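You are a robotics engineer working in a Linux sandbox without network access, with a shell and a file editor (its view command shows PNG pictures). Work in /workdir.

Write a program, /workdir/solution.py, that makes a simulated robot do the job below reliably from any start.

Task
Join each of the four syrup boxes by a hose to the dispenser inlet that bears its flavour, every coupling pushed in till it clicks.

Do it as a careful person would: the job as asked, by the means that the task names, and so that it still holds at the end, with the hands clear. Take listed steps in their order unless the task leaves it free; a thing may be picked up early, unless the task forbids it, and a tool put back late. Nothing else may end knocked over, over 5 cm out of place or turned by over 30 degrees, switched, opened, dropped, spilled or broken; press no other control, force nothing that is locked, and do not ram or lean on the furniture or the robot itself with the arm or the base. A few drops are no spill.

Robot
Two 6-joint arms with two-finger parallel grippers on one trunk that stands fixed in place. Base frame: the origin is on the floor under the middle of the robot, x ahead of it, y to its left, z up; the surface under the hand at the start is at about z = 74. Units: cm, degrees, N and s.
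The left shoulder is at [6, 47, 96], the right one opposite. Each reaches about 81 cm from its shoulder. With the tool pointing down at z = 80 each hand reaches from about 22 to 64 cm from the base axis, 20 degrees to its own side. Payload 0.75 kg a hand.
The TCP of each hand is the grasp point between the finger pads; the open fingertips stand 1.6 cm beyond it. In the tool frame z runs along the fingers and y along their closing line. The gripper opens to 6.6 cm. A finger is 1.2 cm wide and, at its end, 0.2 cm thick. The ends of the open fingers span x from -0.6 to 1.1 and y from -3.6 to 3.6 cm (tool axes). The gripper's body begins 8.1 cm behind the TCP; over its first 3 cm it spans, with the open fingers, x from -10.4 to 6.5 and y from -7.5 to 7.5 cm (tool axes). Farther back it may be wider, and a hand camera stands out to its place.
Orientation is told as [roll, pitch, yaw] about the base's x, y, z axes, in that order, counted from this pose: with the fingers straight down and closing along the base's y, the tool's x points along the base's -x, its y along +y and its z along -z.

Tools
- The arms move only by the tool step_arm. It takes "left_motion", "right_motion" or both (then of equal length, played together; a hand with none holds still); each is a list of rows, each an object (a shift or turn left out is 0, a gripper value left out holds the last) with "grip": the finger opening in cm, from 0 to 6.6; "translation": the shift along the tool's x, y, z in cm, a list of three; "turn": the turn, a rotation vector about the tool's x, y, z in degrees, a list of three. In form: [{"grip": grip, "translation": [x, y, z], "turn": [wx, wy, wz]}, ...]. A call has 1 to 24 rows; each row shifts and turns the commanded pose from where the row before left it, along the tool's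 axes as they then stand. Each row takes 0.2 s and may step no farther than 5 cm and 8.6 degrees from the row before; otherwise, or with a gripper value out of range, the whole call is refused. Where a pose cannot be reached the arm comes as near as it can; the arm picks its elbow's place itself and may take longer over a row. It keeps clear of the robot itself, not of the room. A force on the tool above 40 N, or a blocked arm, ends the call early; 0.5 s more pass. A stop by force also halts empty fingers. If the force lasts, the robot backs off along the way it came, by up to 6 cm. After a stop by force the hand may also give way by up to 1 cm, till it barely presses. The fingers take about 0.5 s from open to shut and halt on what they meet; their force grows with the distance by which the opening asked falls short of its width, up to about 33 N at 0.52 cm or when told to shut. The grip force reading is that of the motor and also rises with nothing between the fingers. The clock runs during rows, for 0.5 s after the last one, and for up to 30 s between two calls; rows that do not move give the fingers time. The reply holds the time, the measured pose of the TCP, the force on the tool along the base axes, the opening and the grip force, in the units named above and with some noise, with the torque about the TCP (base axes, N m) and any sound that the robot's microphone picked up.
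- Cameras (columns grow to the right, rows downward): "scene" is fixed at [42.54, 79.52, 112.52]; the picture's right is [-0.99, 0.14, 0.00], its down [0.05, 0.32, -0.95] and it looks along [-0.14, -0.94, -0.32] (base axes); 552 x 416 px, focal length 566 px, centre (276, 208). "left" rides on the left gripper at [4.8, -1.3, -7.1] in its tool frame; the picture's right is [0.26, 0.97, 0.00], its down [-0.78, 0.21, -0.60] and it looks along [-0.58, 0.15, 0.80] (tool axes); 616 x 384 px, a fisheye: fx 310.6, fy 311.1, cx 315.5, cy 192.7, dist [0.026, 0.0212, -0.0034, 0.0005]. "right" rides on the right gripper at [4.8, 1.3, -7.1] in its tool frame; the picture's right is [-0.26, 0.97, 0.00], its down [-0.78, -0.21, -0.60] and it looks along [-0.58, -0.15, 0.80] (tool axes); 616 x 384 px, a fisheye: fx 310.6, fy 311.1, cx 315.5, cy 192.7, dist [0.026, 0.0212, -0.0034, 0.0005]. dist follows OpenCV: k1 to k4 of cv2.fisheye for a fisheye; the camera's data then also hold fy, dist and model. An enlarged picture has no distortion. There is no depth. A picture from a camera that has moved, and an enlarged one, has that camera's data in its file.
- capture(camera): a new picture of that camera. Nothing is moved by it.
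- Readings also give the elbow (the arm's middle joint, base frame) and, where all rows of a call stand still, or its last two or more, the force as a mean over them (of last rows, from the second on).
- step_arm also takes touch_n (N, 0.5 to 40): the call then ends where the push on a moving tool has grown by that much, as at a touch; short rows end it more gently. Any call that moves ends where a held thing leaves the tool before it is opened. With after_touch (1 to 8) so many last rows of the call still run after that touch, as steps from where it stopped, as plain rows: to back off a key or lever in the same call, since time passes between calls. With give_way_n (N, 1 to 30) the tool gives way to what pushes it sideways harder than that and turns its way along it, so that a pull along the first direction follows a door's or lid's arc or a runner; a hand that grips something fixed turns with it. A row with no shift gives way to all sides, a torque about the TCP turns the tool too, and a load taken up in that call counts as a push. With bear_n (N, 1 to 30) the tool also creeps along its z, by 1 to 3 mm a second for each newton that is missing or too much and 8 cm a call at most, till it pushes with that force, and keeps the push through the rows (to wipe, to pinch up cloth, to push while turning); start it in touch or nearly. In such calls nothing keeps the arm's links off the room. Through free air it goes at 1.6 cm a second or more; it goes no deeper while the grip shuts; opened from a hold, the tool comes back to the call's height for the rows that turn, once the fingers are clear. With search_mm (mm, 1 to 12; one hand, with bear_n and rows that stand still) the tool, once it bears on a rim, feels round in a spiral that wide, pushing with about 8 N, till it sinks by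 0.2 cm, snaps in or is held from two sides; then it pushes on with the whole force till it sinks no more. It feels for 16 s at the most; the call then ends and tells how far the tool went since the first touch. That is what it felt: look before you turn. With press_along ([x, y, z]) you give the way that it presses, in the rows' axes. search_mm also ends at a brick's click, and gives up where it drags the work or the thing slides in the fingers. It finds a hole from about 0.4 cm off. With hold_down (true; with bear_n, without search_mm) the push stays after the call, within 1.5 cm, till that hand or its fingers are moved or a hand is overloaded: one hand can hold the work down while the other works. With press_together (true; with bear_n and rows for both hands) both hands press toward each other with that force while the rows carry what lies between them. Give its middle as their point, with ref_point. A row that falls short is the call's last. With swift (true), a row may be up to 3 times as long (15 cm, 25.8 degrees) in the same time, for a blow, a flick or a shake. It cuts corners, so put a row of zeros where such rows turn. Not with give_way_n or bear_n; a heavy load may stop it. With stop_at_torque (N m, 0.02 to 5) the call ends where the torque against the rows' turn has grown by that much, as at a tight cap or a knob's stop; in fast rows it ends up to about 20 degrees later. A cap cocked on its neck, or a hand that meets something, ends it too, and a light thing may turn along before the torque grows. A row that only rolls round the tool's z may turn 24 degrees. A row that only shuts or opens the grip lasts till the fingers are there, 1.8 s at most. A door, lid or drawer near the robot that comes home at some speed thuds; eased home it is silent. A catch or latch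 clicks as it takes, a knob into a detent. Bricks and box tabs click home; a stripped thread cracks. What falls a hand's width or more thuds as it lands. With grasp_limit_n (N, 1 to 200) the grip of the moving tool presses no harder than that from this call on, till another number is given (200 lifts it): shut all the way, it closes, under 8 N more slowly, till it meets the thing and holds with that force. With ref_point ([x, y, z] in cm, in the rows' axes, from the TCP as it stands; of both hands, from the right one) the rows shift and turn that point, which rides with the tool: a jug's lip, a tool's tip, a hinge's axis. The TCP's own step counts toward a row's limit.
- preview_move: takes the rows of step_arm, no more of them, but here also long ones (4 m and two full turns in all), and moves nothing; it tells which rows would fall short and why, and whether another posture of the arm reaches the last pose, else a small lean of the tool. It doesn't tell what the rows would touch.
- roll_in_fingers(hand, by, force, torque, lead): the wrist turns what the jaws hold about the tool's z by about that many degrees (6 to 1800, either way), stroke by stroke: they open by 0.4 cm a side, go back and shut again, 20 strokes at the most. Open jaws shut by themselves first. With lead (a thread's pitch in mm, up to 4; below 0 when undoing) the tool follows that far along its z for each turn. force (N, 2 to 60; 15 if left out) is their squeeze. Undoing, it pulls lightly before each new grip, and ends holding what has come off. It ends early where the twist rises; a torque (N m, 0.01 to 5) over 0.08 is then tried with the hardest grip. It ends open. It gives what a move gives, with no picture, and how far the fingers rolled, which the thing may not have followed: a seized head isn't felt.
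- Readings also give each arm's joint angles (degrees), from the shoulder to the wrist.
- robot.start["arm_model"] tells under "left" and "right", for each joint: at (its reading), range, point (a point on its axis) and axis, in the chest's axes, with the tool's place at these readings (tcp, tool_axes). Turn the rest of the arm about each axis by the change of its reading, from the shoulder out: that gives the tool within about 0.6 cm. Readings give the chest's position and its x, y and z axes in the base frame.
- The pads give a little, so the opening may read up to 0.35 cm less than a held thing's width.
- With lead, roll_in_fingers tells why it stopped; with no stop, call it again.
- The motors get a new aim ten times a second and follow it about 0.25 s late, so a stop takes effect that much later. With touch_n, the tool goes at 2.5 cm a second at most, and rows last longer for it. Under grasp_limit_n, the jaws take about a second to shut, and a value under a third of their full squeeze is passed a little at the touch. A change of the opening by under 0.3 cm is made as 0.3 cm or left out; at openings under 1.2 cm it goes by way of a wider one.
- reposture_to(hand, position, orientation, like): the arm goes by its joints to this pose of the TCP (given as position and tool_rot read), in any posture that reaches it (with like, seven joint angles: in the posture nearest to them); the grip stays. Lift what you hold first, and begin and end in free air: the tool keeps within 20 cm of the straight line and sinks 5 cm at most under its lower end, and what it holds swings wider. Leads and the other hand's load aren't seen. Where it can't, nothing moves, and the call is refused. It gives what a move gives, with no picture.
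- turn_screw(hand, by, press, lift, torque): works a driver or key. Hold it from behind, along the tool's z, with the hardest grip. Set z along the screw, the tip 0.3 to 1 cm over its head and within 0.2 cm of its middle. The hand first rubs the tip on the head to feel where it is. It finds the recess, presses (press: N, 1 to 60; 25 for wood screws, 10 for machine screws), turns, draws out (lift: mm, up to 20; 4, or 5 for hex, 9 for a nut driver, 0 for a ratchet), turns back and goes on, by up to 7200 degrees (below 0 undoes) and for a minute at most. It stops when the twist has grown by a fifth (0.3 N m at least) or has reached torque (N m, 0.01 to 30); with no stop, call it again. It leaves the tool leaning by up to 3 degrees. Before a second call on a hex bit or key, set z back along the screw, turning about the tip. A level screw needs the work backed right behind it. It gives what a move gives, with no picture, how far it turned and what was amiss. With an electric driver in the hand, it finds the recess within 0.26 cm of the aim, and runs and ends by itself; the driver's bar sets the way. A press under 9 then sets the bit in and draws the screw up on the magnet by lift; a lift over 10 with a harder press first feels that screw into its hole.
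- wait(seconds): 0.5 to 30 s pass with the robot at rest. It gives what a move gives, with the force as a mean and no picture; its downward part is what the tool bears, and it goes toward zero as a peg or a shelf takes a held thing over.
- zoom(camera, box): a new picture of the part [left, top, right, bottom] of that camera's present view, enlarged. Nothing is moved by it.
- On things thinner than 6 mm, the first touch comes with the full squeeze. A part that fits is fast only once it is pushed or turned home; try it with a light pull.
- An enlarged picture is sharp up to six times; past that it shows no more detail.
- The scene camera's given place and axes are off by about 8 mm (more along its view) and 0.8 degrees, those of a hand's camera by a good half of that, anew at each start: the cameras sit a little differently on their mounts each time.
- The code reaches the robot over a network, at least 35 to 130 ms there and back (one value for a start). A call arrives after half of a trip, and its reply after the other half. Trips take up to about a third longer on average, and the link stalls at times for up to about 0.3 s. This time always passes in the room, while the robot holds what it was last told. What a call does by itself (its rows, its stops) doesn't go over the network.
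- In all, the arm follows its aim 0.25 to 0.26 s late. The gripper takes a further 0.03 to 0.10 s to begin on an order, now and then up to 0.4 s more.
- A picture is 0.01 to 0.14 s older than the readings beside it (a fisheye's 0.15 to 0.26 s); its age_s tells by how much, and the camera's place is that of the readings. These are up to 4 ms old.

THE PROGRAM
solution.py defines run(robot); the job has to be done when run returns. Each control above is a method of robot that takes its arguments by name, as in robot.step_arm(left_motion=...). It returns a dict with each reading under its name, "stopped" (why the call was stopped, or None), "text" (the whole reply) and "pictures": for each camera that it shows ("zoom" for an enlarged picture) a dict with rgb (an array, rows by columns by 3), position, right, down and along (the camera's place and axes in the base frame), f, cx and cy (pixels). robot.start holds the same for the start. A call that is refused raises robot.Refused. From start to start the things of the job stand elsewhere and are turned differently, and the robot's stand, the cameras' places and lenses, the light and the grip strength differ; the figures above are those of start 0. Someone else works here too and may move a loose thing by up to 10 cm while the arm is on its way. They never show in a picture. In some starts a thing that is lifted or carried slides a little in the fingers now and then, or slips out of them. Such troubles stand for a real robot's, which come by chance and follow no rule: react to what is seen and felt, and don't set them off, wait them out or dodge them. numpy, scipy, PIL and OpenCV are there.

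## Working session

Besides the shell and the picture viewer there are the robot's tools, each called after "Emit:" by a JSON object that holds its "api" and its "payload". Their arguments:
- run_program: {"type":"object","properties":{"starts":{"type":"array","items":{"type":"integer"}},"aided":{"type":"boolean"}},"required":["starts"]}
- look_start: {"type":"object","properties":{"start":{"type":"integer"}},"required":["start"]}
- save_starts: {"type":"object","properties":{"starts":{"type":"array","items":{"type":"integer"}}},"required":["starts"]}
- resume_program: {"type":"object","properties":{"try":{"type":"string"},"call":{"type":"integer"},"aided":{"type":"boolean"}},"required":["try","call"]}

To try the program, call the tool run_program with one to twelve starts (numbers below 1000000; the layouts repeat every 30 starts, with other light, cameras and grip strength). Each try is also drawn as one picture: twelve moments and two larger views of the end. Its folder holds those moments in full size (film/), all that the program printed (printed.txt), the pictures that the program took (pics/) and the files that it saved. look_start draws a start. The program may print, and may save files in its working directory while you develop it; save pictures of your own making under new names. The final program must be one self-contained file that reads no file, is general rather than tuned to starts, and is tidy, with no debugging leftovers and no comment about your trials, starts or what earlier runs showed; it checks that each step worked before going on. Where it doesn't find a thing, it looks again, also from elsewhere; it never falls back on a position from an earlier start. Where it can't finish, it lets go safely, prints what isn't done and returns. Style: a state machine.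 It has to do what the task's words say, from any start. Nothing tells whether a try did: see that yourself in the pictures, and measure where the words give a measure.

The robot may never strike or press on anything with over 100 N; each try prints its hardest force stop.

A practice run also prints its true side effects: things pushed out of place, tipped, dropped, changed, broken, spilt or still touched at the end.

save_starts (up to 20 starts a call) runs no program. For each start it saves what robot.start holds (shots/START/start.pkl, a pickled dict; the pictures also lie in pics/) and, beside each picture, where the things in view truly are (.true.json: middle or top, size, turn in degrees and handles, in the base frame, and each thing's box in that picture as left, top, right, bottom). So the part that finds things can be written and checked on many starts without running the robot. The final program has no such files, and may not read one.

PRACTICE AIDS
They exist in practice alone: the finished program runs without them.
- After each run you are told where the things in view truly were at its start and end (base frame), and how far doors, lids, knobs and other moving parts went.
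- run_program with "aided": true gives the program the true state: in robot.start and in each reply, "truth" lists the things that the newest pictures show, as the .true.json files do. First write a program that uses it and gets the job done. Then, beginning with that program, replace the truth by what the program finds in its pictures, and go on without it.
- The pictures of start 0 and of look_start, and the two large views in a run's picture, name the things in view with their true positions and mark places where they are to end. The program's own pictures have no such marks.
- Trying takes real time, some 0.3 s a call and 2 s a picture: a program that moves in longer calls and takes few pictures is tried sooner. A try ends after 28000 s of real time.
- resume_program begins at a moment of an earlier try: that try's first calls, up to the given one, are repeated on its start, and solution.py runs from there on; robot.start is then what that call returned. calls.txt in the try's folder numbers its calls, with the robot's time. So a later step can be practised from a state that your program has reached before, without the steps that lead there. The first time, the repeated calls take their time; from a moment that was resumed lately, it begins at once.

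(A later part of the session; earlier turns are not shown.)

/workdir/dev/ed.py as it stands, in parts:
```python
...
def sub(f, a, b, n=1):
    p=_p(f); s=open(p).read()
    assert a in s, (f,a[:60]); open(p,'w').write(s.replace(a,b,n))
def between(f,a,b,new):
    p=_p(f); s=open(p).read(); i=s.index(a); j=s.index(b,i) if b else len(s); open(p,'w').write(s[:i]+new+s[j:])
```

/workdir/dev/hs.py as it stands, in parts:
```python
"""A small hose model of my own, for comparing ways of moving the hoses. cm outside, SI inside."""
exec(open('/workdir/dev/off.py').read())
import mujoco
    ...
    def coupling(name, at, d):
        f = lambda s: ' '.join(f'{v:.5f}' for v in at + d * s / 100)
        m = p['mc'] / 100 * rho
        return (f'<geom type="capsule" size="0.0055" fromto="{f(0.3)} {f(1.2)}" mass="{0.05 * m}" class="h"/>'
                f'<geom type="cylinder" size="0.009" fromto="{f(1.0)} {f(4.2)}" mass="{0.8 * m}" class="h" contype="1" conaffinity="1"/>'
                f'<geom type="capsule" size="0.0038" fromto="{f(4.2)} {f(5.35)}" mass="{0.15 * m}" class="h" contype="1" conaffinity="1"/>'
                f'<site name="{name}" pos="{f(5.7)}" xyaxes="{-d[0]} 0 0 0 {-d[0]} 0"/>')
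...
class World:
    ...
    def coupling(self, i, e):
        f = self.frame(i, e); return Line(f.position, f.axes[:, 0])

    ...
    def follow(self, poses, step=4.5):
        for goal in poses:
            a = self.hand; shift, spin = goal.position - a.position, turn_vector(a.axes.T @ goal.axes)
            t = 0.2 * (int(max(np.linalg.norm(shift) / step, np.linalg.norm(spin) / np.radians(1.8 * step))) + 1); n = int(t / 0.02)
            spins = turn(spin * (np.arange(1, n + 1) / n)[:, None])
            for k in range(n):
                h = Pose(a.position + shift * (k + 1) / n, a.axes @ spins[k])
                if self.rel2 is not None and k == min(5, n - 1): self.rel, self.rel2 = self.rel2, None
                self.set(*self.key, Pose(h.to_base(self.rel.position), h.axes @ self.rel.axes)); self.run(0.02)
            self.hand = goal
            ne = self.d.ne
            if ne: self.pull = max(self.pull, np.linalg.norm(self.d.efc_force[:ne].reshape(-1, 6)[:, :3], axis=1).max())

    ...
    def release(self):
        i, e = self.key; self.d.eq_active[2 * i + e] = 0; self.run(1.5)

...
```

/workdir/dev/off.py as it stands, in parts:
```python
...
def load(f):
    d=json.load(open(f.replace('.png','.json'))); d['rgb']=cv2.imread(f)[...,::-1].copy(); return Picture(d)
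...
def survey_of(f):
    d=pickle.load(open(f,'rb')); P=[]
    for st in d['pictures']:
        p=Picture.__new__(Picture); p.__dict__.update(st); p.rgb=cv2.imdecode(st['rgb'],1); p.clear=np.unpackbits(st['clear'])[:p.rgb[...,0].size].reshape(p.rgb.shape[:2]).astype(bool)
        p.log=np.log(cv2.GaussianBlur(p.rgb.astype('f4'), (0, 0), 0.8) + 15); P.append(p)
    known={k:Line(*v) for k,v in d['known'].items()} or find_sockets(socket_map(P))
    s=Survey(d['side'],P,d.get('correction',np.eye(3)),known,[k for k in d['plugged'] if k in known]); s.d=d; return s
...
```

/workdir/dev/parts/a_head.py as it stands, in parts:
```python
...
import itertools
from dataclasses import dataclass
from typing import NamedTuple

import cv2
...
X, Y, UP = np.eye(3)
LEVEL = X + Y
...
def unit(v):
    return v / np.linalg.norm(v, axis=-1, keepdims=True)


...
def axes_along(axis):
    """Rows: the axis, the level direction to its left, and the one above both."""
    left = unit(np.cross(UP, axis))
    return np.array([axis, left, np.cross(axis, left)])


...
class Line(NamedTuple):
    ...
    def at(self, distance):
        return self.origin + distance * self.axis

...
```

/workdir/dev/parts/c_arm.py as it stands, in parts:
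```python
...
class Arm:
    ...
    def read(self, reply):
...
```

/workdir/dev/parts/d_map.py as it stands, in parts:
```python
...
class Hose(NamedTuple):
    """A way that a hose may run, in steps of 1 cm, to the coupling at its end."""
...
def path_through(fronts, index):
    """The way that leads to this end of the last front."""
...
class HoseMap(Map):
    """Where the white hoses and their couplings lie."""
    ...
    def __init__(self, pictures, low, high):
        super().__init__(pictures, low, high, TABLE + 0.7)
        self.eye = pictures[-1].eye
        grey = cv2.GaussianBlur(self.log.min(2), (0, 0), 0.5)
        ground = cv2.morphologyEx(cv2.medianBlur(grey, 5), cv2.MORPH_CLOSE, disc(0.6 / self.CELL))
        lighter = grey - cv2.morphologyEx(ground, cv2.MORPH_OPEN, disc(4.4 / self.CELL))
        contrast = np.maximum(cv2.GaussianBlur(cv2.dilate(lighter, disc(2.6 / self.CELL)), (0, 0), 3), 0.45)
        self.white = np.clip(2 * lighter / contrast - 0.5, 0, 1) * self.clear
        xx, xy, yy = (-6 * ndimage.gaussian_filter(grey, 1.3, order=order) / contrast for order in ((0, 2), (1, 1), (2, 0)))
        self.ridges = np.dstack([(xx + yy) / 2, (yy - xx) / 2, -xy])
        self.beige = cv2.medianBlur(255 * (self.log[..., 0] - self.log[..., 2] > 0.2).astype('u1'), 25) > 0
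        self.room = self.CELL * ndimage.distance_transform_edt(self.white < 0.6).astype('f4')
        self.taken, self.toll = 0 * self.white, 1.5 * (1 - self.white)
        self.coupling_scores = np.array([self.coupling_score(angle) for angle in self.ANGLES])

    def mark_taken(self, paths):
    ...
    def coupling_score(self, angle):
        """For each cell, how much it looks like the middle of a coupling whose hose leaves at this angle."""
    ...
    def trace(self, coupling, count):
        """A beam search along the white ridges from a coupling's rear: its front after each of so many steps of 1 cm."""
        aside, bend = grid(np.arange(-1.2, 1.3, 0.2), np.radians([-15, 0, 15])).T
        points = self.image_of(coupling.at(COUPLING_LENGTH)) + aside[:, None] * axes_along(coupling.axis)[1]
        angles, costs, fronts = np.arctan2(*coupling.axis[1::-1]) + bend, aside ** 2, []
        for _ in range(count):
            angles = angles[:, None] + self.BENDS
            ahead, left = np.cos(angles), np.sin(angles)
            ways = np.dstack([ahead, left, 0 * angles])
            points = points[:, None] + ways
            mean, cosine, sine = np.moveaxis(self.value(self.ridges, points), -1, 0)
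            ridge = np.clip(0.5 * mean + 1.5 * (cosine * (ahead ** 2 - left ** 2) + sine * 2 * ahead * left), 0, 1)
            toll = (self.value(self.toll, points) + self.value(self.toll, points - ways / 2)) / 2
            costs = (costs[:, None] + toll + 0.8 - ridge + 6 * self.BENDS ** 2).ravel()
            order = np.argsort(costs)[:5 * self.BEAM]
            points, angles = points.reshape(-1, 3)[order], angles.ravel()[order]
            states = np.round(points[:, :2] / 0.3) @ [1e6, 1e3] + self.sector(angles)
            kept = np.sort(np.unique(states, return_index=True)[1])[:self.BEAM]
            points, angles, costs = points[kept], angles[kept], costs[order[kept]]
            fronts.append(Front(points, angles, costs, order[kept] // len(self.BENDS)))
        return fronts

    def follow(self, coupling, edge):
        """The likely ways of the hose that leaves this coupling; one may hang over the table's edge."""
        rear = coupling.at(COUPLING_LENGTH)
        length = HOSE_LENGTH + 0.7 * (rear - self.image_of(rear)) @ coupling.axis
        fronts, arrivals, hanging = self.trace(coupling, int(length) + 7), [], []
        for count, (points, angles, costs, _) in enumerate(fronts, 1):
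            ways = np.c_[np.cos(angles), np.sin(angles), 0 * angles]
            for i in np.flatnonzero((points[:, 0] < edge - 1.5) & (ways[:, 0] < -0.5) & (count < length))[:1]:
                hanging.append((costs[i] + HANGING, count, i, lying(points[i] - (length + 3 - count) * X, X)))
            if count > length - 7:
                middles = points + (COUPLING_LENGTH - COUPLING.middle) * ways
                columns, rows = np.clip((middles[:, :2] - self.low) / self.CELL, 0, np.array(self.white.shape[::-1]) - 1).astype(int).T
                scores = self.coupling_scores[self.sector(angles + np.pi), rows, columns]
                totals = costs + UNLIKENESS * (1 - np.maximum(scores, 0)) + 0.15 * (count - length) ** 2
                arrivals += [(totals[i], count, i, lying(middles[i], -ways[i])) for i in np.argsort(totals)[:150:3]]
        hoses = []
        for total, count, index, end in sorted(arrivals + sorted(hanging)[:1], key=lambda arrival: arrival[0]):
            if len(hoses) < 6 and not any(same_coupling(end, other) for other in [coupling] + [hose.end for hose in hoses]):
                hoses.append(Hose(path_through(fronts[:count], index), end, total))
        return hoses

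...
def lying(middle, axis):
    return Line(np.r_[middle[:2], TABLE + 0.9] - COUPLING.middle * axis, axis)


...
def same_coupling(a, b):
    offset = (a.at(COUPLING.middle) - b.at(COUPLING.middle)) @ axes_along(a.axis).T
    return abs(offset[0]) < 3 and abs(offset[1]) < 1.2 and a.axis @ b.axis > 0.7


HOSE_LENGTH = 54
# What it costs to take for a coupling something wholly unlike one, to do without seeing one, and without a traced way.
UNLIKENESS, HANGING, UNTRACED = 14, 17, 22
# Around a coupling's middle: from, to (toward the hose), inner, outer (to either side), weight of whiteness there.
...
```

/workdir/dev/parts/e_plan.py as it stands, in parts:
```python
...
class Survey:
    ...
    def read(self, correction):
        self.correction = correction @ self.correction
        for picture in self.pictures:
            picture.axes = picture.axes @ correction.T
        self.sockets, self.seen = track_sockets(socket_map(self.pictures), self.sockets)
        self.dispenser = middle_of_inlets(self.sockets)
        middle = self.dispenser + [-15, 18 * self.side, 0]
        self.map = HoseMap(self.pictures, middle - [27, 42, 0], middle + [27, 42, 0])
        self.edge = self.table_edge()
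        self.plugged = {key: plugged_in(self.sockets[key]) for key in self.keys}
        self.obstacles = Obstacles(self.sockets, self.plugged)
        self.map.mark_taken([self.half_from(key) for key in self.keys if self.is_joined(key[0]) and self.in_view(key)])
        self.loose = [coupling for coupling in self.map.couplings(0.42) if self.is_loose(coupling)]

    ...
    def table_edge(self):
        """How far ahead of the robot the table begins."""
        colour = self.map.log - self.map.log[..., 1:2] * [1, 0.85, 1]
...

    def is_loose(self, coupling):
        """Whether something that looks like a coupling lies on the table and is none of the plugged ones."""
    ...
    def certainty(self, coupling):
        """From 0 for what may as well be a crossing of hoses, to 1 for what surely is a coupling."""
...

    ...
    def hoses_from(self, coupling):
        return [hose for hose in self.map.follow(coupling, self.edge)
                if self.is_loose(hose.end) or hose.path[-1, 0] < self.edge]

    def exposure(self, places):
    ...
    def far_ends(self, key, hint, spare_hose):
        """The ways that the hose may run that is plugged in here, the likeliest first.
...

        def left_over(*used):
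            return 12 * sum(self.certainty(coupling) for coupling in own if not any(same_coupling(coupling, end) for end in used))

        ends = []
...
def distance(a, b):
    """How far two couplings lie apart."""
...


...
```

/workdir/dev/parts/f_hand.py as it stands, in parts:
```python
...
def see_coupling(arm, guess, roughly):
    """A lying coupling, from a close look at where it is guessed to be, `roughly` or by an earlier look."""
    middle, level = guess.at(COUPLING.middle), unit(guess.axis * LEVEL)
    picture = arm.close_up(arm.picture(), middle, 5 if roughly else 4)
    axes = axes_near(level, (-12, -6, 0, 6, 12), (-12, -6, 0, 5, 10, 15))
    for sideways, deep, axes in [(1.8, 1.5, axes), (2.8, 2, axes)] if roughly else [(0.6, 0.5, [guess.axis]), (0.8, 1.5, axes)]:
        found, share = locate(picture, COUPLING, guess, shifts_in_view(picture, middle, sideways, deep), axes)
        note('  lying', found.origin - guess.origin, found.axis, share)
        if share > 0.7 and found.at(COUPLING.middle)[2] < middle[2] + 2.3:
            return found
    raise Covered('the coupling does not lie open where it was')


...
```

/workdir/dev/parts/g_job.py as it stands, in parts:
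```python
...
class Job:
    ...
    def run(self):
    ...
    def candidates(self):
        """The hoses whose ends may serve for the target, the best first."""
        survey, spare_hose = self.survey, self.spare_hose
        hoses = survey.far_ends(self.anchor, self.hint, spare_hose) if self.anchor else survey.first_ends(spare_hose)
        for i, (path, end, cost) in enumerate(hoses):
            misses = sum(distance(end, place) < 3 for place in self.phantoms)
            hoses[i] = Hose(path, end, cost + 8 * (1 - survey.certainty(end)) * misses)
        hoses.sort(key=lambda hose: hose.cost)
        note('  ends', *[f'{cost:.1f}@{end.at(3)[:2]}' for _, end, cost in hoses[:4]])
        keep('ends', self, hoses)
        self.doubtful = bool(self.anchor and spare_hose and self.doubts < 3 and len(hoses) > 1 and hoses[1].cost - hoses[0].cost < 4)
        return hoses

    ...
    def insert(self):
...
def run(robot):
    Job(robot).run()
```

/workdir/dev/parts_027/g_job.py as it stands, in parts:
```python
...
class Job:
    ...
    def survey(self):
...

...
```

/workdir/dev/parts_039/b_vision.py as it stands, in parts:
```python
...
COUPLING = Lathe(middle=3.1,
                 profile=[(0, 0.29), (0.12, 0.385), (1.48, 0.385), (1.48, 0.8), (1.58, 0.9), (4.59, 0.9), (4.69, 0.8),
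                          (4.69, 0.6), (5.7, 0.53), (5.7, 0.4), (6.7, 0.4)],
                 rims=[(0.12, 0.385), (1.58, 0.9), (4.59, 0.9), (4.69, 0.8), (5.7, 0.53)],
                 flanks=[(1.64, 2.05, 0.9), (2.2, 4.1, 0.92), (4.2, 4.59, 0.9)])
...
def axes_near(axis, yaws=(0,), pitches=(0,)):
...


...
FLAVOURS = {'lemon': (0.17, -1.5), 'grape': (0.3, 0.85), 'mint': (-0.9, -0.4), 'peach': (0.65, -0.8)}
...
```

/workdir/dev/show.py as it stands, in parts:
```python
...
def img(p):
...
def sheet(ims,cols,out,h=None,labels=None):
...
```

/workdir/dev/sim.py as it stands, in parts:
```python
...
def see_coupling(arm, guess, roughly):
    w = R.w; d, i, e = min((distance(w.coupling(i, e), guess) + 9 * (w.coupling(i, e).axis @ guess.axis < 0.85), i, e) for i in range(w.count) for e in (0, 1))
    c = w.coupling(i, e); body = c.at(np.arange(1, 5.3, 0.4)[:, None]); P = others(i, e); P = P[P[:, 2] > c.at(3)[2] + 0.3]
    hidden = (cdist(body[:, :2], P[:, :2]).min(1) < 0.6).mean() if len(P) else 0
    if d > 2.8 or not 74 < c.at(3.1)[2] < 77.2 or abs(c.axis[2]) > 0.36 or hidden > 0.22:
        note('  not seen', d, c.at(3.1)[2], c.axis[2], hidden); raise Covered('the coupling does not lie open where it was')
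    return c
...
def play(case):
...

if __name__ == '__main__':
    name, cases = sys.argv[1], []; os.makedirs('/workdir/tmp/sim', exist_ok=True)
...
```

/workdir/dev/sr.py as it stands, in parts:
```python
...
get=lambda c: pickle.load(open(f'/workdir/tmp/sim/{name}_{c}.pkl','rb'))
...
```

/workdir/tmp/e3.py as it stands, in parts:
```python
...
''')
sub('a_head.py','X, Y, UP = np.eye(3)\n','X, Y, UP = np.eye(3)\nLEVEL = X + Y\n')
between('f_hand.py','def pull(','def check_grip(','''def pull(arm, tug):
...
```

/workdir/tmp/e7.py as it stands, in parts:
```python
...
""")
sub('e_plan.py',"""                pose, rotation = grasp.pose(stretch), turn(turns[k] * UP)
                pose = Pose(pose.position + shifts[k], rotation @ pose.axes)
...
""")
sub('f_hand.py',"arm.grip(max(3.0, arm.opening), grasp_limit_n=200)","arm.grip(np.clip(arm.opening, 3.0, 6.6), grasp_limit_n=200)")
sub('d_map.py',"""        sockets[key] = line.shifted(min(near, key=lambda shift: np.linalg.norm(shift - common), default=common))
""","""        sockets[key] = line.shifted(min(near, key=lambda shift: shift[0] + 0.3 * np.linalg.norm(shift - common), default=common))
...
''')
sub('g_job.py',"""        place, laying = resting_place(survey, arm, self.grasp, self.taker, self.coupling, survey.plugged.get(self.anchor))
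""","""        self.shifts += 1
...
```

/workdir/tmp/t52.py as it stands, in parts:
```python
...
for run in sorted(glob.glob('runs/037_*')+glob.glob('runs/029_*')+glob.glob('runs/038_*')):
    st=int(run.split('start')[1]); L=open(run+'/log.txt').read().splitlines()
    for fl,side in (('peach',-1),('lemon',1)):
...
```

View /workdir/tmp/v.png

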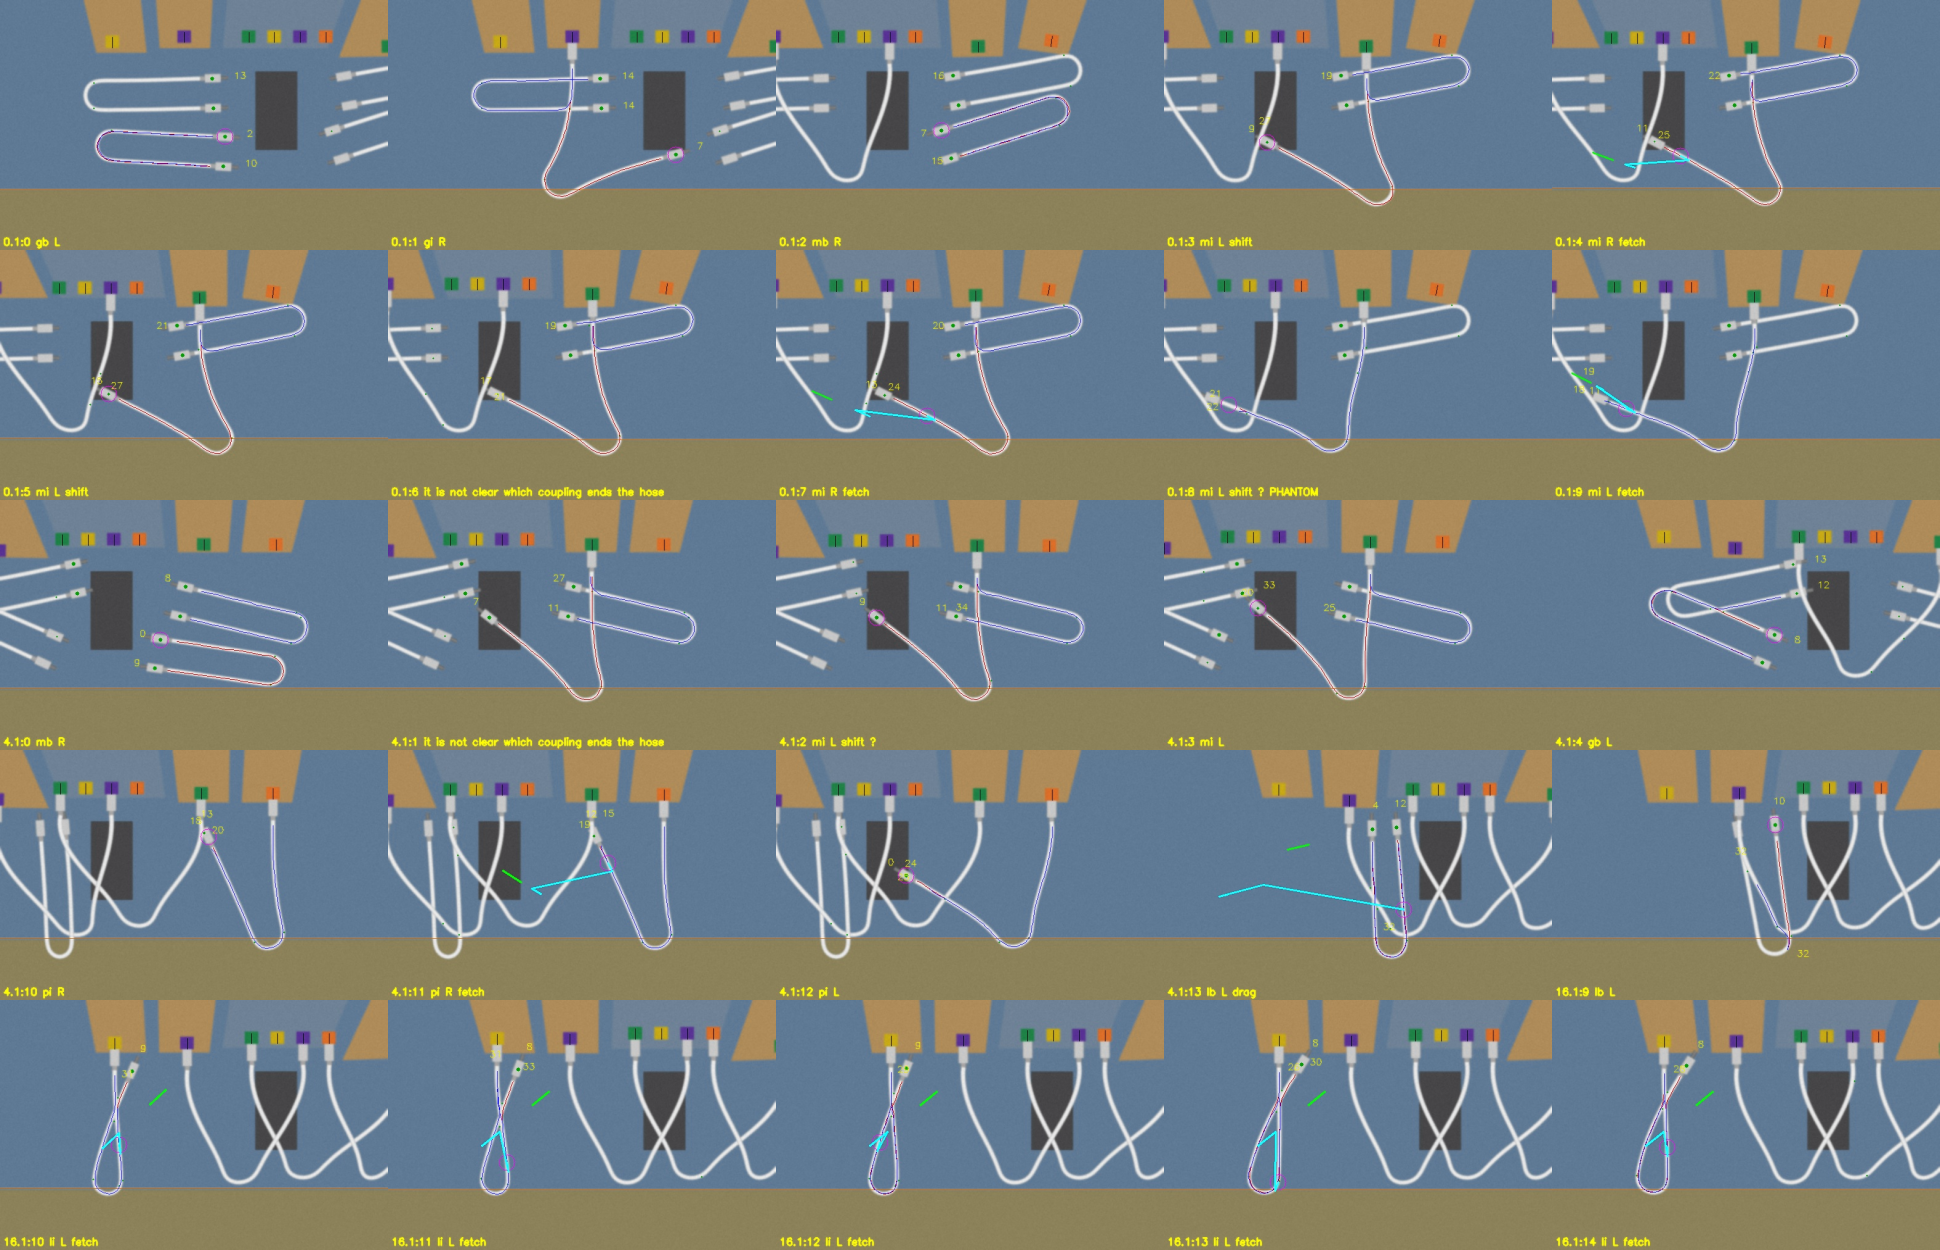

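```bash
cd /workdir; export OMP_NUM_THREADS=1 OPENBLAS_NUM_THREADS=1
python3 dev/sr.py a l 0.1 3 9 | grep "not seen"
python3 - <<'E'
import sys; sys.path.insert(0,'dev')
from ed import *
sub('hs.py','''            if ne: self.pull = max(self.pull, np.linalg.norm(self.d.efc_force[:ne].reshape(-1, 6)[:, :3], axis=1).max())''',
'''            if ne > 6: self.pull = max(self.pull, np.linalg.norm(self.d.efc_force[:ne].reshape(-1, 6)[np.flatnonzero(self.d.eq_active) != 2 * self.key[0] + self.key[1], :3], axis=1).max())''')
sub('d_map.py','''        for _ in range(count):
            angles = angles''','''        # A hose has straight legs and a bend in its middle.
        for stiffness in np.interp(np.abs(np.arange(count) - HOSE_LENGTH / 2), [BEND_HALF, BEND_HALF + 4], [SOFT, STIFF]):
            angles = angles''')
sub('d_map.py','0.8 - ridge + 6 * self.BENDS ** 2','0.8 - ridge + stiffness * self.BENDS ** 2')
sub('d_map.py','HOSE_LENGTH = 54\n','HOSE_LENGTH = 54\nBEND_HALF, SOFT, STIFF = 6, 4, 30\n')
E
cat > tmp/t74.py <<'E'
"""margins of the far-end choice on real surveys with truth"""
exec(open('/workdir/dev/off.py').read())
from multiprocessing import Pool
HoseMap.BEAM=1200
PARS=[(6,6,6),(6,4,15),(6,4,30),(6,3,60),(8,3,30)]
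def one(f):
    d=pickle.load(open(f,'rb')); t=d.get('target')
    if not t or t[1]!='inlet' or not d.get('truth'): return
    try: s=survey_of(f)
    except Exception as e: return
    key=(t[0],'box'); H=[h for h in d['truth'] if len(h)==2]
    if key not in s.plugged or not H: return
    p=s.plugged[key].at(2.85); dd,c,o=min(((np.linalg.norm(h[k]-p)+9*(h[k][2]<77.5),h[k],h[1-k]) for h in H for k in (0,1)),key=lambda x:x[0])
    if dd>5 or o[2]<74: return
    true=o+(p-c)*LEVEL; begun={k[0] for k in s.keys}; spare=any((s.sockets[fl,'box'].origin-s.dispenser)[1]*s.side>0 and fl not in begun for fl in FLAVOURS); out=[]
    for par in PARS:
        globals().update(zip(('BEND_HALF','SOFT','STIFF'),par)); E=s.far_ends(key,None,spare)
        near=[np.linalg.norm((e.end.at(2.85)-true)[:2]) for e in E]; k=int(np.argmin(near))
        good=[e.cost for e,n in zip(E,near) if n<max(3.5,0) and (e is E[k] or same_coupling(e.end,E[k].end))]; bad=[e.cost for e,n in zip(E,near) if n>3.5 or (e is not E[k] and s.certainty(e.end)>0.3 and not same_coupling(e.end,E[k].end))]
        out.append(min(bad+[99])-min(good+[99]))
    return f[14:].replace('_start','s'),spare,np.round(out,1)
if __name__=='__main__':
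    with Pool(2) as p: R=[r for r in p.map(one,sorted(glob.glob('/workdir/runs/03[3-9]*/s*.pkl')),4) if r]
    M=np.array([r[2] for r in R]); print(len(R)); print('wrong',(M<0).sum(0),'doubt',((M>=0)&(M<4)).sum(0),'<8',(M<8).sum(0),'median',np.median(M,0))
    for r in R:
        if r[2].min()<3: print(*r)
E
time python3 tmp/t74.py
```

```text
  not seen 1.34 74.90 -0.00 0.27
  not seen 2.15 74.90 -0.00 0.27
  not seen 3.88 75.02 0.08 0.45
164
wrong [39 28 27 27 23] doubt [ 9  6  8  9 10] <8 [64 43 45 58 44] median [11.   12.05 12.45 11.2  12.15]
037s10/s126.pkl True [-3.6 -2.  -2.3  5.  -2.2]
037s10/s165.pkl False [-2.2 -1.2 -2.1 -3.3 -1.4]
037s10/s170.pkl False [-80.2 -80.  -80.  -78.8 -80.2]
037s10/s175.pkl False [-75.3 -72.7 -72.1 -72.1 -72.1]
037s10/s180.pkl False [-76.4 -73.7 -71.2 -71.2 -71.2]
037s10/s181.pkl False [-76.6 -74.6 -71.9 -71.9 -71.9]
037s10/s186.pkl False [0.5 1.9 1.9 1.9 1.9]
037s10/s191.pkl False [-84.  -81.9 -78.  -72.2 -78.6]
037s10/s193.pkl False [-75.7 -73.9 -71.7 -71.7 -71.7]
037s12/s091.pkl False [-85.4  10.8  12.2   9.8  11.7]
037s12/s096.pkl False [-81.   12.   12.7  11.8  12.9]
037s12/s111.pkl False [-84.7   8.5  10.6  11.8   9.8]
037s12/s131.pkl False [-79.8  12.7  12.6  11.4  11.8]
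037s12/s136.pkl False [-85.3   9.2  11.6  11.1   9.2]
037s12/s151.pkl False [-83.7  12.   13.7   9.9  11.9]
037s12/s171.pkl False [-81.9  12.5  12.4  10.   12.2]
037s12/s176.pkl False [-79.   12.4  12.5   9.9  12.2]
037s12/s181.pkl False [-85.    9.2  11.3  11.4  10.1]
037s12/s186.pkl True [-0.5  3.7 -0.5 -0.5  4.2]
037s12/s188.pkl False [-80.7  10.2  11.8   7.9  10.7]
037s14/s026.pkl True [ 21.6  22.8 -21.5  22.5  21.5]
037s14/s066.pkl False [13.4 -0.2 -0.2  1.4 -2.2]
037s14/s071.pkl False [ 0.4 -1.9 -2.1 -0.9 -0.2]
037s14/s076.pkl False [1.3 0.3 0.8 2.5 0.5]
037s14/s082.pkl False [3.  2.  3.2 4.2 2.9]
037s14/s092.pkl False [ 13.6  13.5 -15.8  12.1  11.5]
037s16/s022.pkl True [2.2 1.1 4.8 2.2 3.8]
037s20/s023.pkl True [-22.1  19.1  19.6  19.3  19.5]
037s20/s139.pkl False [-0.7 -1.6 -2.1 -4.3  4.4]
037s20/s144.pkl False [ 11.7   9.7   5.4 -28.5   8.3]
037s20/s154.pkl False [ 5.8  6.2  5.1 -0.7  6.7]
037s21/s187.pkl True [-58.6 -59.9 -58.  -57.6 -60.3]
037s22/s087.pkl False [  9.1  10.2 -15.7  11.2 -15.7]
037s22/s129.pkl True [-21.9  20.3 -22.5 -23.6  21. ]
037s27/s123.pkl True [1.9 4.  0.8 3.7 2.2]
037s27/s124.pkl True [5.3 7.  1.6 3.8 1.5]
037s27/s167.pkl False [-3.9 -2.9 -4.3 -3.  -3.1]
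037s3/s029.pkl True [ 16.6 -12.5  13.2 -11.1 -10.4]
037s4/s117.pkl True [-4.3 16.2 12.9 11.1 11.9]
037s9/s065.pkl False [-75.6  12.7  11.8   9.7  11.8]
039s10/s025.pkl True [ 2.5 11.  13.5 15.9 14.8]
039s10/s083.pkl False [-14.3 -13.9 -13.5 -12.1 -13.6]
039s10/s088.pkl False [-0.1  1.3  1.7  0.2  3. ]
039s10/s189.pkl False [  5.1 -13.9   5.8 -12.8 -13.6]
039s12/s047.pkl True [ 10.7  11.6  12.1 -16.3  11.9]
039s12/s173.pkl True [-73.8  -0.4  -0.5  -1.1   0.7]
039s12/s174.pkl True [-80.2 -78.  -77.  -75.1 -78. ]
039s12/s179.pkl True [-81.2  -3.3  -2.2  -0.5  -1.5]
039s12/s189.pkl True [-81.  -79.7 -75.9 -73.7 -78.4]
039s12/s194.pkl True [-70.5 -72.1 -73.8 -73.3 -75.7]
039s21/s100.pkl False [-2.  -1.7 -0.7 -0.4  0.4]
039s4/s117.pkl True [-25.5  -0.8   0.4   0.   -3.2]
039s4/s118.pkl True [ 0.3 -0.2  4.6  8.6  4.7]
039s4/s123.pkl True [-1.2 -0.4  7.4  5.1  5.2]
039s4/s128.pkl True [-2.3 -0.5  0.5  3.8  1. ]
039s4/s133.pkl True [-65.3 -75.1 -64.2 -64.3 -65. ]
039s4/s138.pkl True [-79.  -81.1 -76.6  -5.9 -80.9]
real	6m42.226s
user	12m50.436s
sys	0m5.455s
```

```bash
cd /workdir; python3 - <<'E'
import glob,re,sys
sys.path.insert(0,'dev')
from show import *
C=[]
for d in sorted(glob.glob('runs/03[3-9]*')):
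    L=open(d+'/log.txt').read().split('\n')
    for i,l in enumerate(L):
        if l.startswith('SETBACK') and 'does not lie open' in l:
            c=[(float(x.split()[-2]),int(x.split('#')[-1])) for x in L[i-2:i] if x.startswith('  lying')]
            if c:
                s,n=max(c); C.append((s,d,n))
C.sort(reverse=True); print(len(C),[c[0] for c in C])
C=[c for c in C if c[0]>0.4][:32]
ims=[img(glob.glob(f'{d}/d{n:03d}_*')[0]) for s,d,n in C]
sheet([cv2.resize(i,(240,240),interpolation=cv2.INTER_AREA) for i in ims],8,'tmp/v.png',None,[f'{d[5:].replace("_start","s")}/{n}' for s,d,n in C])
E
```

```text
27 [0.87, 0.86, 0.7, 0.7, 0.69, 0.69, 0.67, 0.66, 0.64, 0.54, 0.53, 0.44, 0.44, 0.43, 0.43, 0.4, 0.39, 0.37, 0.37, 0.34, 0.34, 0.33, 0.29, 0.28, 0.28, 0.26, 0.22]
```

View /workdir/tmp/v.png

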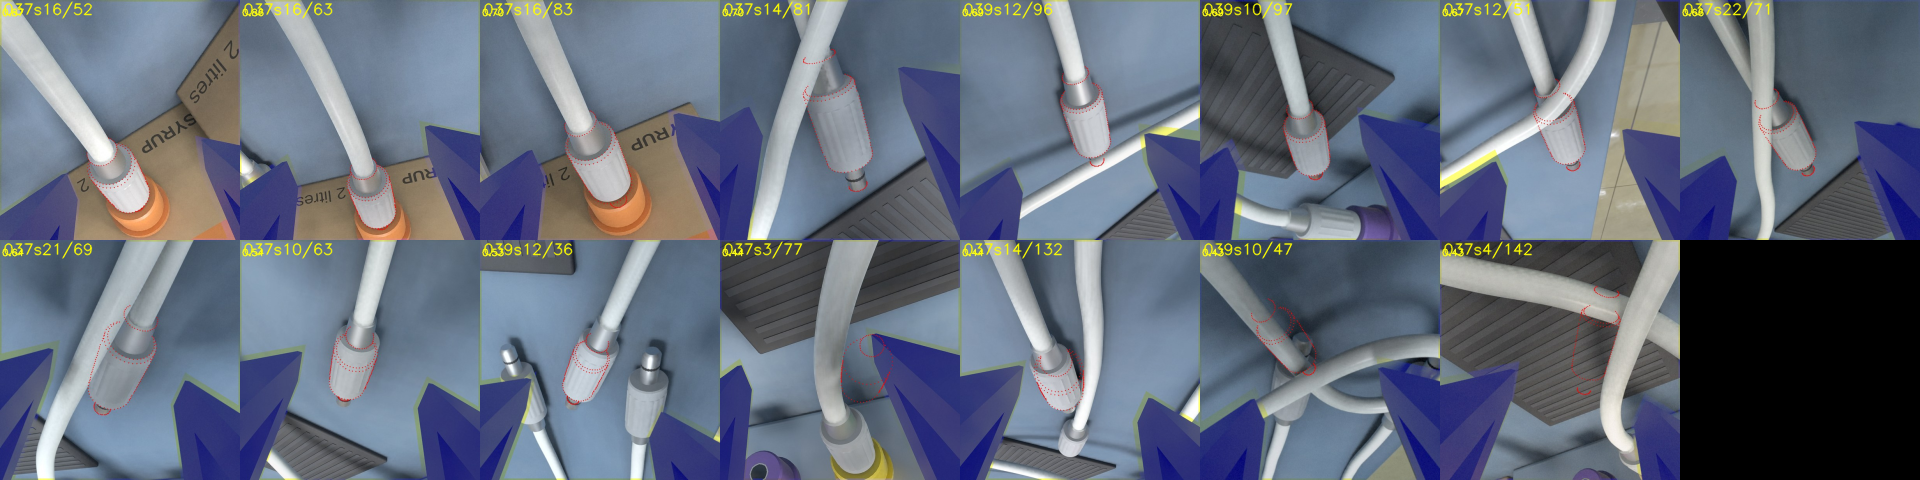

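```bash
cd /workdir; export OMP_NUM_THREADS=1 OPENBLAS_NUM_THREADS=1
python3 - <<'E'
import sys; sys.path.insert(0,'dev')
from ed import *
sub('d_map.py','BEND_HALF, SOFT, STIFF = 6, 4, 30','BEND_HALF, SOFT, STIFF = 7, 4, 30')
sub('f_hand.py','''    axes = axes_near(level, (-12, -6, 0, 6, 12), (-12, -6, 0, 5, 10, 15))
    for sideways, deep, axes in [(1.8, 1.5, axes), (2.8, 2, axes)] if roughly else [(0.6, 0.5, [guess.axis]), (0.8, 1.5, axes)]:''',
'''    flat, steep = (axes_near(level, (-12, -6, 0, 6, 12), pitches) for pitches in [(-12, -6, 0, 5, 10, 15), (-18, -8, 0, 12, 20, 28)])
    for sideways, deep, axes in [(1.8, 1.5, flat), (2.8, 2, steep)] if roughly else [(0.6, 0.5, [guess.axis]), (0.8, 1.5, flat)]:''')
sub('f_hand.py','if share > 0.7 and found.at','if share > 0.62 and found.at')
sub('sim.py','abs(c.axis[2]) > 0.36 or hidden > 0.22','not -0.35 < c.axis[2] < 0.5 or hidden > 0.3')
between('d_map.py','                arrivals += [(totals[i]','        return hoses','''                arrivals += [(totals[i], count, i, lying(middles[i], -ways[i])) for i in np.flatnonzero(scores > 0.35)]
                blind += [(totals[i], count, i, lying(middles[i], -ways[i])) for i in [totals.argmin()]]
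        hoses = []
        for total, count, index, end in sorted(arrivals + sorted(hanging)[:1] + sorted(blind)[:1], key=lambda arrival: arrival[0]):
            if len(hoses) < 6 and not any(same_coupling(end, other) for other in [coupling] + [hose.end for hose in hoses]):
                hoses.append(Hose(path_through(fronts[:count], index), end, total))
''')
sub('d_map.py','fronts, arrivals, hanging = self.trace(coupling, int(length) + 7), [], []','fronts, arrivals, hanging, blind = self.trace(coupling, int(length) + 7), [], [], []')
sub('d_map.py',"one may hang over the table's edge.","one may hang over the table's edge, one may end unseen.")
sub('g_job.py','''        self.doubtful = bool(self.anchor and spare_hose and self.doubts < 3 and len(hoses) > 1 and hoses[1].cost - hoses[0].cost < 4)
''','''        rivals = [hose for hose in hoses[1:] if hose.cost < hoses[0].cost + 4
                  and (distance(hose.end, hoses[0].end) > 7 or survey.certainty(hose.end) > 0)]
        self.doubtful = bool(self.anchor and spare_hose and self.doubts < 3 and rivals)
''')
sub('e_plan.py','''        return [hose for hose in self.map.follow(coupling, self.edge)
                if self.is_loose(hose.end) or hose.path[-1, 0] < self.edge]
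''','''        key = coupling.origin.tobytes()
        if key not in self.traced:
            self.traced[key] = [hose for hose in self.map.follow(coupling, self.edge)
                                if self.is_loose(hose.end) or hose.path[-1, 0] < self.edge]
        return list(self.traced[key])
''')
sub('e_plan.py','''        self.edge = self.table_edge()
''','''        self.edge, self.traced = self.table_edge(), {}
''')
E
cat > tmp/t75.py <<'E'
import cProfile,pstats
__name__='x'
exec(open('/workdir/dev/sim.py').read())
cProfile.run("play(('p',10,1))",'/tmp/prof'); pstats.Stats('/tmp/prof').sort_stats('cumtime').print_stats(45)
E
python3 tmp/t75.py | cut -c1-120 | awk '{print $1,$2,$4,$6,$7}' | tail -48
```

```text
ncalls tottime cumtime filename:lineno(function) 
7036 30.108 30.108 {built-in method
5736 0.012 28.635 <string>:68(run) 
563 0.210 24.234 <string>:102(follow) 
13 0.001 18.542 <string>:1659(candidates) 
96 0.017 15.106 <string>:930(hoses_from) 
92 0.367 14.961 <string>:765(follow) 
99 0.002 14.791 <string>:497(travel) 
120 4.379 12.912 <string>:742(trace) 
7 0.012 12.011 <string>:966(far_ends) 
100788 0.269 8.900 <string>:51(axes_along) 
203 0.040 8.094 <string>:1093(best_grasp) 
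13 0.000 8.013 <string>:859(__init__) 
13 0.003 8.012 <string>:864(read) 
5206 0.696 7.828 <string>:434(solve) 
29 0.020 7.775 <string>:682(__init__) 
6 0.001 6.520 <string>:949(first_ends) 
8 0.000 6.296 <string>:82(press_home) 
7989 0.119 6.209 <string>:455(reaches) 
5674 0.004 6.141 {built-in method
1392 0.343 5.870 <string>:710(coupling_score) 
62807 0.223 5.827 <string>:812(same_coupling) 
12 0.000 5.758 <string>:1638(best_drag) 
14 0.000 5.758 <string>:1260(cheapest) 
80 0.005 5.757 <string>:1238(drags) 
1392 5.284 5.284 {filter2D} 
64 0.014 4.726 <string>:1124(plugging_roll) 
38376 1.861 4.581 <string>:422(forward) 
10 0.000 4.546 <string>:1358(lift) 
41444 2.672 4.451 <string>:597(value) 
91007/34598 0.064 3.546 {built-in method
3372 0.012 3.489 <string>:1037(hand_clearance) 
80 0.002 3.350 <string>:1212(is_passable) 
10218 0.160 3.321 <string>:1066(clutter) 
2 0.000 3.284 <string>:1771(draw_free) 
2 0.001 3.284 <string>:1365(pull) 
12752 3.253 3.253 {method 'argsort'
3372 0.620 3.249 <string>:1029(clearance) 
11479 0.009 3.059 {built-in method
1075 0.001 3.053 <string>:976(left_over) 
3960 0.004 2.979 <string>:1129(<genexpr>) 
8 0.000 2.956 <string>:77(__init__) 
42660 0.016 2.787 <string>:783(<genexpr>) 
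    
    
```

```bash
cd /workdir; export OMP_NUM_THREADS=1 OPENBLAS_NUM_THREADS=1
python3 - <<'E'
import sys; sys.path.insert(0,'dev')
from ed import *
sub('a_head.py','''    left = unit(np.cross(UP, axis))
    return np.array([axis, left, np.cross(axis, left)])''','''    x, y, z = axis
    level = np.hypot(x, y) + 1e-12
    return np.array([axis, [-y / level, x / level, 0], [-z * x / level, -z * y / level, level]])''')
sub('a_head.py','from dataclasses import dataclass\n','from dataclasses import dataclass\nfrom functools import cached_property\n')
sub('d_map.py','''        self.coupling_scores = np.array([self.coupling_score(angle) for angle in self.ANGLES])
''','''
    @cached_property
    def coupling_scores(self):
        return np.array([self.coupling_score(angle) for angle in self.ANGLES])
''')
sub('d_map.py','for i in np.flatnonzero(scores > 0.35)]','for i in np.flatnonzero(scores > 0.35)[:150]]')
sub('d_map.py','''        for total, count, index, end in sorted(arrivals + sorted(hanging)[:1] + sorted(blind)[:1], key=lambda arrival: arrival[0]):
            if len(hoses) < 6 and not any(same_coupling(end, other) for other in [coupling] + [hose.end for hose in hoses]):
''','''        for total, count, index, end in sorted(arrivals + sorted(hanging)[:1] + sorted(blind)[:1], key=lambda arrival: arrival[0]):
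            if len(hoses) < 6 and not any(same_coupling(end, other) for other in [coupling] + [hose.end for hose in hoses]):
''')
sub('d_map.py','''    offset = (a.at(COUPLING.middle) - b.at(COUPLING.middle)) @ axes_along(a.axis).T
    return abs(offset[0]) < 3 and abs(offset[1]) < 1.2 and a.axis @ b.axis > 0.7''','''    along, aside, _ = axes_along(a.axis) @ (a.at(COUPLING.middle) - b.at(COUPLING.middle))
    return abs(along) < 3 and abs(aside) < 1.2 and a.axis @ b.axis > 0.7''')
sub('e_plan.py','''        def left_over(*used):
            return 12 * sum(self.certainty(coupling) for coupling in own if not any(same_coupling(coupling, end) for end in used))
''','''        certain = [(coupling, self.certainty(coupling)) for coupling in own if self.certainty(coupling) > 0]

        def left_over(*used):
            return 12 * sum(certainty for coupling, certainty in certain if not any(same_coupling(coupling, end) for end in used))
''')
sub('hs.py','self.d.eq_active[2 * i + e] = 0; self.run(1.5)','self.d.eq_active[2 * i + e] = 0; self.run(0.6)\n        for _ in range(6): self.run(0.3 * (abs(self.d.qvel).max() > 0.3))')
E
(time python3 dev/sim.py b all.1) 2>&1 | tail -3; python3 dev/sr.py b all
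```

```text
Still running in the background as job /tmp/bash_jobs.1000/e90d6171ddfc (pid 10656).
```

```bash
cd /workdir; python3 dev/sr.py b 15
```

```text
b ok 24/30 steps 18.2 time 67 {'LOST': 1, 'slip': 7, 'TAUT': 1} {'shift': 37, 'drag': 59, '!go_t:coudoeopewhe': 39, 'fetch': 80, '!pick:finholwhathe': 9, '!choo:cousee': 1, 'WRONG': 4, 'PHANTOM': 21, '!choo:clewhicouend': 6, '?': 7, 'OTHER': 2, '!choo:cougra': 10, '!carr:helthileftoo': 7, '!inse:helthileftoo': 3, '!pick:helthileftoo': 4, '!pick:fincomdowsom': 11, '!pick:for': 1, '!go_t:therooloocou': 4}
0.1 ok 0:gb L|gi R|mb R|mi L shift|4:mi L|lb L drag|lb L|li L shift|!go_t:coudoeopewhe|8:li L fetch|li R|pb R drag|!pick:finholwhathe|pb R drag|12:pb R|pi R fetch|pi R shift|pi R
1.1 ok 0:gb L|gi R|mb R|mi R|4:lb L drag|!pick:finholwhathe|lb L drag|lb L|li L shift|8:li R|pb R drag|pb R|pi R|!go_t:coudoeopewhe|12:pi R fetch|pi R
2.1 BAD LOST 0:gb L|gi R|mb R|mi R|4:!choo:cousee
3.1 BAD 0:gb L|gi L shift WRONG|gi R WRONG|mb R|4:mi L shift|mi L PHANTOM|!go_t:coudoeopewhe|mi L fetch|!choo:clewhicouend|8:mi L PHANTOM|!go_t:coudoeopewhe|mi R fetch ?|mi R shift ? PHANTOM|!go_t:coudoeopewhe|mi R shift PHANTOM|!go_t:coudoeopewhe|12:mi R shift PHANTOM|!go_t:coudoeopewhe|mi L fetch|mi L PHANTOM|!go_t:coudoeopewhe|mi R fetch|16:mi L PHANTOM|!go_t:coudoeopewhe|mi R shift PHANTOM|!go_t:coudoeopewhe|mi L PHANTOM
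4.1 BAD 0:mb R|mi L|gb L|!choo:clewhicouend|4:gi L fetch OTHER|!choo:cougra|!choo:cougra|gi L fetch|8:gi L fetch|gi L fetch|gi L fetch|gi L fetch|12:gi L fetch|gi L fetch|!choo:cougra|gi L fetch OTHER|16:!choo:cougra|!choo:cougra|!choo:cougra|!choo:cougra|20:gi L fetch|!pick:finholwhathe|!choo:cougra|!choo:cougra|!choo:cougra|24:gi L fetch|!pick:finholwhathe
5.1 ok 0:mb R|mi L|gb L|gi L|4:pb R drag|pb R|pi R PHANTOM|!go_t:coudoeopewhe|pi R fetch|8:pi R|lb L drag|lb L|li L|!go_t:coudoeopewhe|12:li L fetch|li L
7.1 ok slip 0:mb R|mi L|gb L|gi L|4:pb R drag|pb R|!carr:helthileftoo|pb R drag|pb R|!inse:helthileftoo|8:pb R drag|pb R|!pick:helthileftoo|pb R|pi R|12:lb L drag|lb L|li L
11.1 ok 0:mb R|mi L shift|mi L|gb L|4:gi L|pb R drag|!pick:finholwhathe|pb R drag|!pick:finholwhathe|pb R drag|8:pb R|pi R|lb L drag|lb L|12:li L
12.1 BAD slip 0:mb R|!inse:helthileftoo|mb R|!pick:fincomdowsom|mb R|!pick:finholwhathe|mb R|!pick:fincomdowsom|4:mb R|!pick:fincomdowsom|mb R|!choo:clewhicouend|mi L shift ? WRONG|8:mi R shift|mi L|gb L|gi R shift|12:gi R|pb R drag|pb R|pi R|!go_t:coudoeopewhe|16:pi R fetch|pi R|!carr:helthileftoo|pi R fetch|pi R fetch|20:pi R|!go_t:coudoeopewhe|pi R fetch|pi R|lb L drag|24:lb L|li L|!go_t:coudoeopewhe|li L fetch|li L fetch|28:li
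14.1 ok slip 0:mb R|mi L shift|mi L|!pick:fincomdowsom|!choo:clewhicouend|4:mi L|!pick:fincomdowsom|mi L PHANTOM|!go_t:coudoeopewhe|mi L fetch|mi L WRONG|!go_t:coudoeopewhe|8:mi L fetch ?|!pick:fincomdowsom|mi L fetch|mi L PHANTOM|!go_t:coudoeopewhe|mi R shift ? PHANTOM|!go_t:coudoeopewhe|12:mi R fetch|mi L|!carr:helthileftoo|mi L|!inse:helthileftoo|mi L|16:gb L|gi L|pb R drag|pb R|20:pi R|!carr:helthileftoo|pi R fetch|pi R|lb L 
15.1 ok 0:gb L|gi R|mb R|mi L shift|4:mi L PHANTOM|!go_t:coudoeopewhe|mi R fetch|mi R fetch|mi R fetch|8:!choo:clewhicouend|mi L|lb L drag|lb L|12:li L shift|li R|pb R drag|pb R|16:pi R
16.1 ok 0:mb R|mi L|gb L|!choo:clewhicouend|4:gi L shift ?|gi L shift ?|gi L|pb R drag|8:pb R|pi R fetch|pi R|lb L PHANTOM|!go_t:coudoeopewhe|12:lb L drag|lb L|li L|!go_t:coudoeopewhe|li L fetch|16:li L fetch|li L fetch|li L
17.1 BAD TAUT 0:mb R|mi L|gb L|gi L|4:pb R drag|pb R|pi R|!go_t:coudoeopewhe|pi R fetch|8:pi R|lb L drag|lb L|li L|!pick:for|12:li L
18.1 ok 0:mb R|mi L|gb L|gi R|4:pb R drag|pb R|!pick:fincomdowsom|pb R|!pick:fincomdowsom|pb R|!pick:fincomdowsom|8:pb R|!pick:fincomdowsom|pb R|!pick:fincomdowsom|pb R fetch|pb R|12:pi R|lb L drag|lb L|li L
20.1 BAD 0:mb R|mi L shift|mi L|gb L|4:gi L fetch|gi L fetch|gi L fetch|gi L fetch|8:gi L fetch|gi L fetch|gi L fetch|gi L fetch|12:gi L fetch|gi L fetch|gi L fetch|gi L fetch|16:gi L fetch|gi L fetch|gi L fetch|gi L fetch|20:gi L fetch|gi L fetch|gi L fetch|gi L fetch|24:gi L fetch|gi L fetch|gi L fetch|gi L fetch|28:gi L fetch
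21.1 ok 0:gb L|gi R|mb R|mi R|4:lb L drag|lb L|li L|!go_t:coudoeopewhe|li L fetch|8:li R|pb R drag|pb R|pi R fetch|12:pi R PHANTOM|!go_t:coudoeopewhe|pi R fetch|pi R
22.1 ok 0:mb R|mi R shift|mi L|gb L|4:gi R shift|!go_t:therooloocou|gi R shift|!go_t:therooloocou|gi R shift|!go_t:therooloocou|gi R shift|!go_t:therooloocou|8:gi L fetch|gi R|pb R|pi R|12:lb L drag|lb L|li L
25.1 ok slip 0:mb R|mi L shift|mi L|gb L|4:gi L|pb R drag|pb R|pi R shift|!go_t:coudoeopewhe|8:pi R fetch|pi L|lb L drag|lb L|!pick:helthileftoo|12:lb L|li L
26.1 ok slip 0:mb R|mi L|gb L|gi L|4:pb R drag|pb R|!carr:helthileftoo|pb R|pi R|!go_t:coudoeopewhe|8:pi R fetch|pi L|!carr:helthileftoo|pi R|!carr:helthileftoo|pi R|12:lb L drag|lb L|li L shift|!go_t:coudoeopewhe|li L fetch|16:li L
27.1 ok slip 0:mb R|mi L|gb L|gi L|4:pb R drag|pb R|pi R|!pick:helthileftoo|pi R|8:lb L drag|!pick:finholwhathe|lb L drag|lb L|li L|!go_t:coudoeopewhe|12:li L fetch|li L
```

```bash
cd /workdir; python3 dev/sr.py b v 5 250 2.1:0-4 3.1:0-4 4.1:2-6 20.1:3-7 17.1:10-12 12.1:0-1
```

```text
(no output)
```

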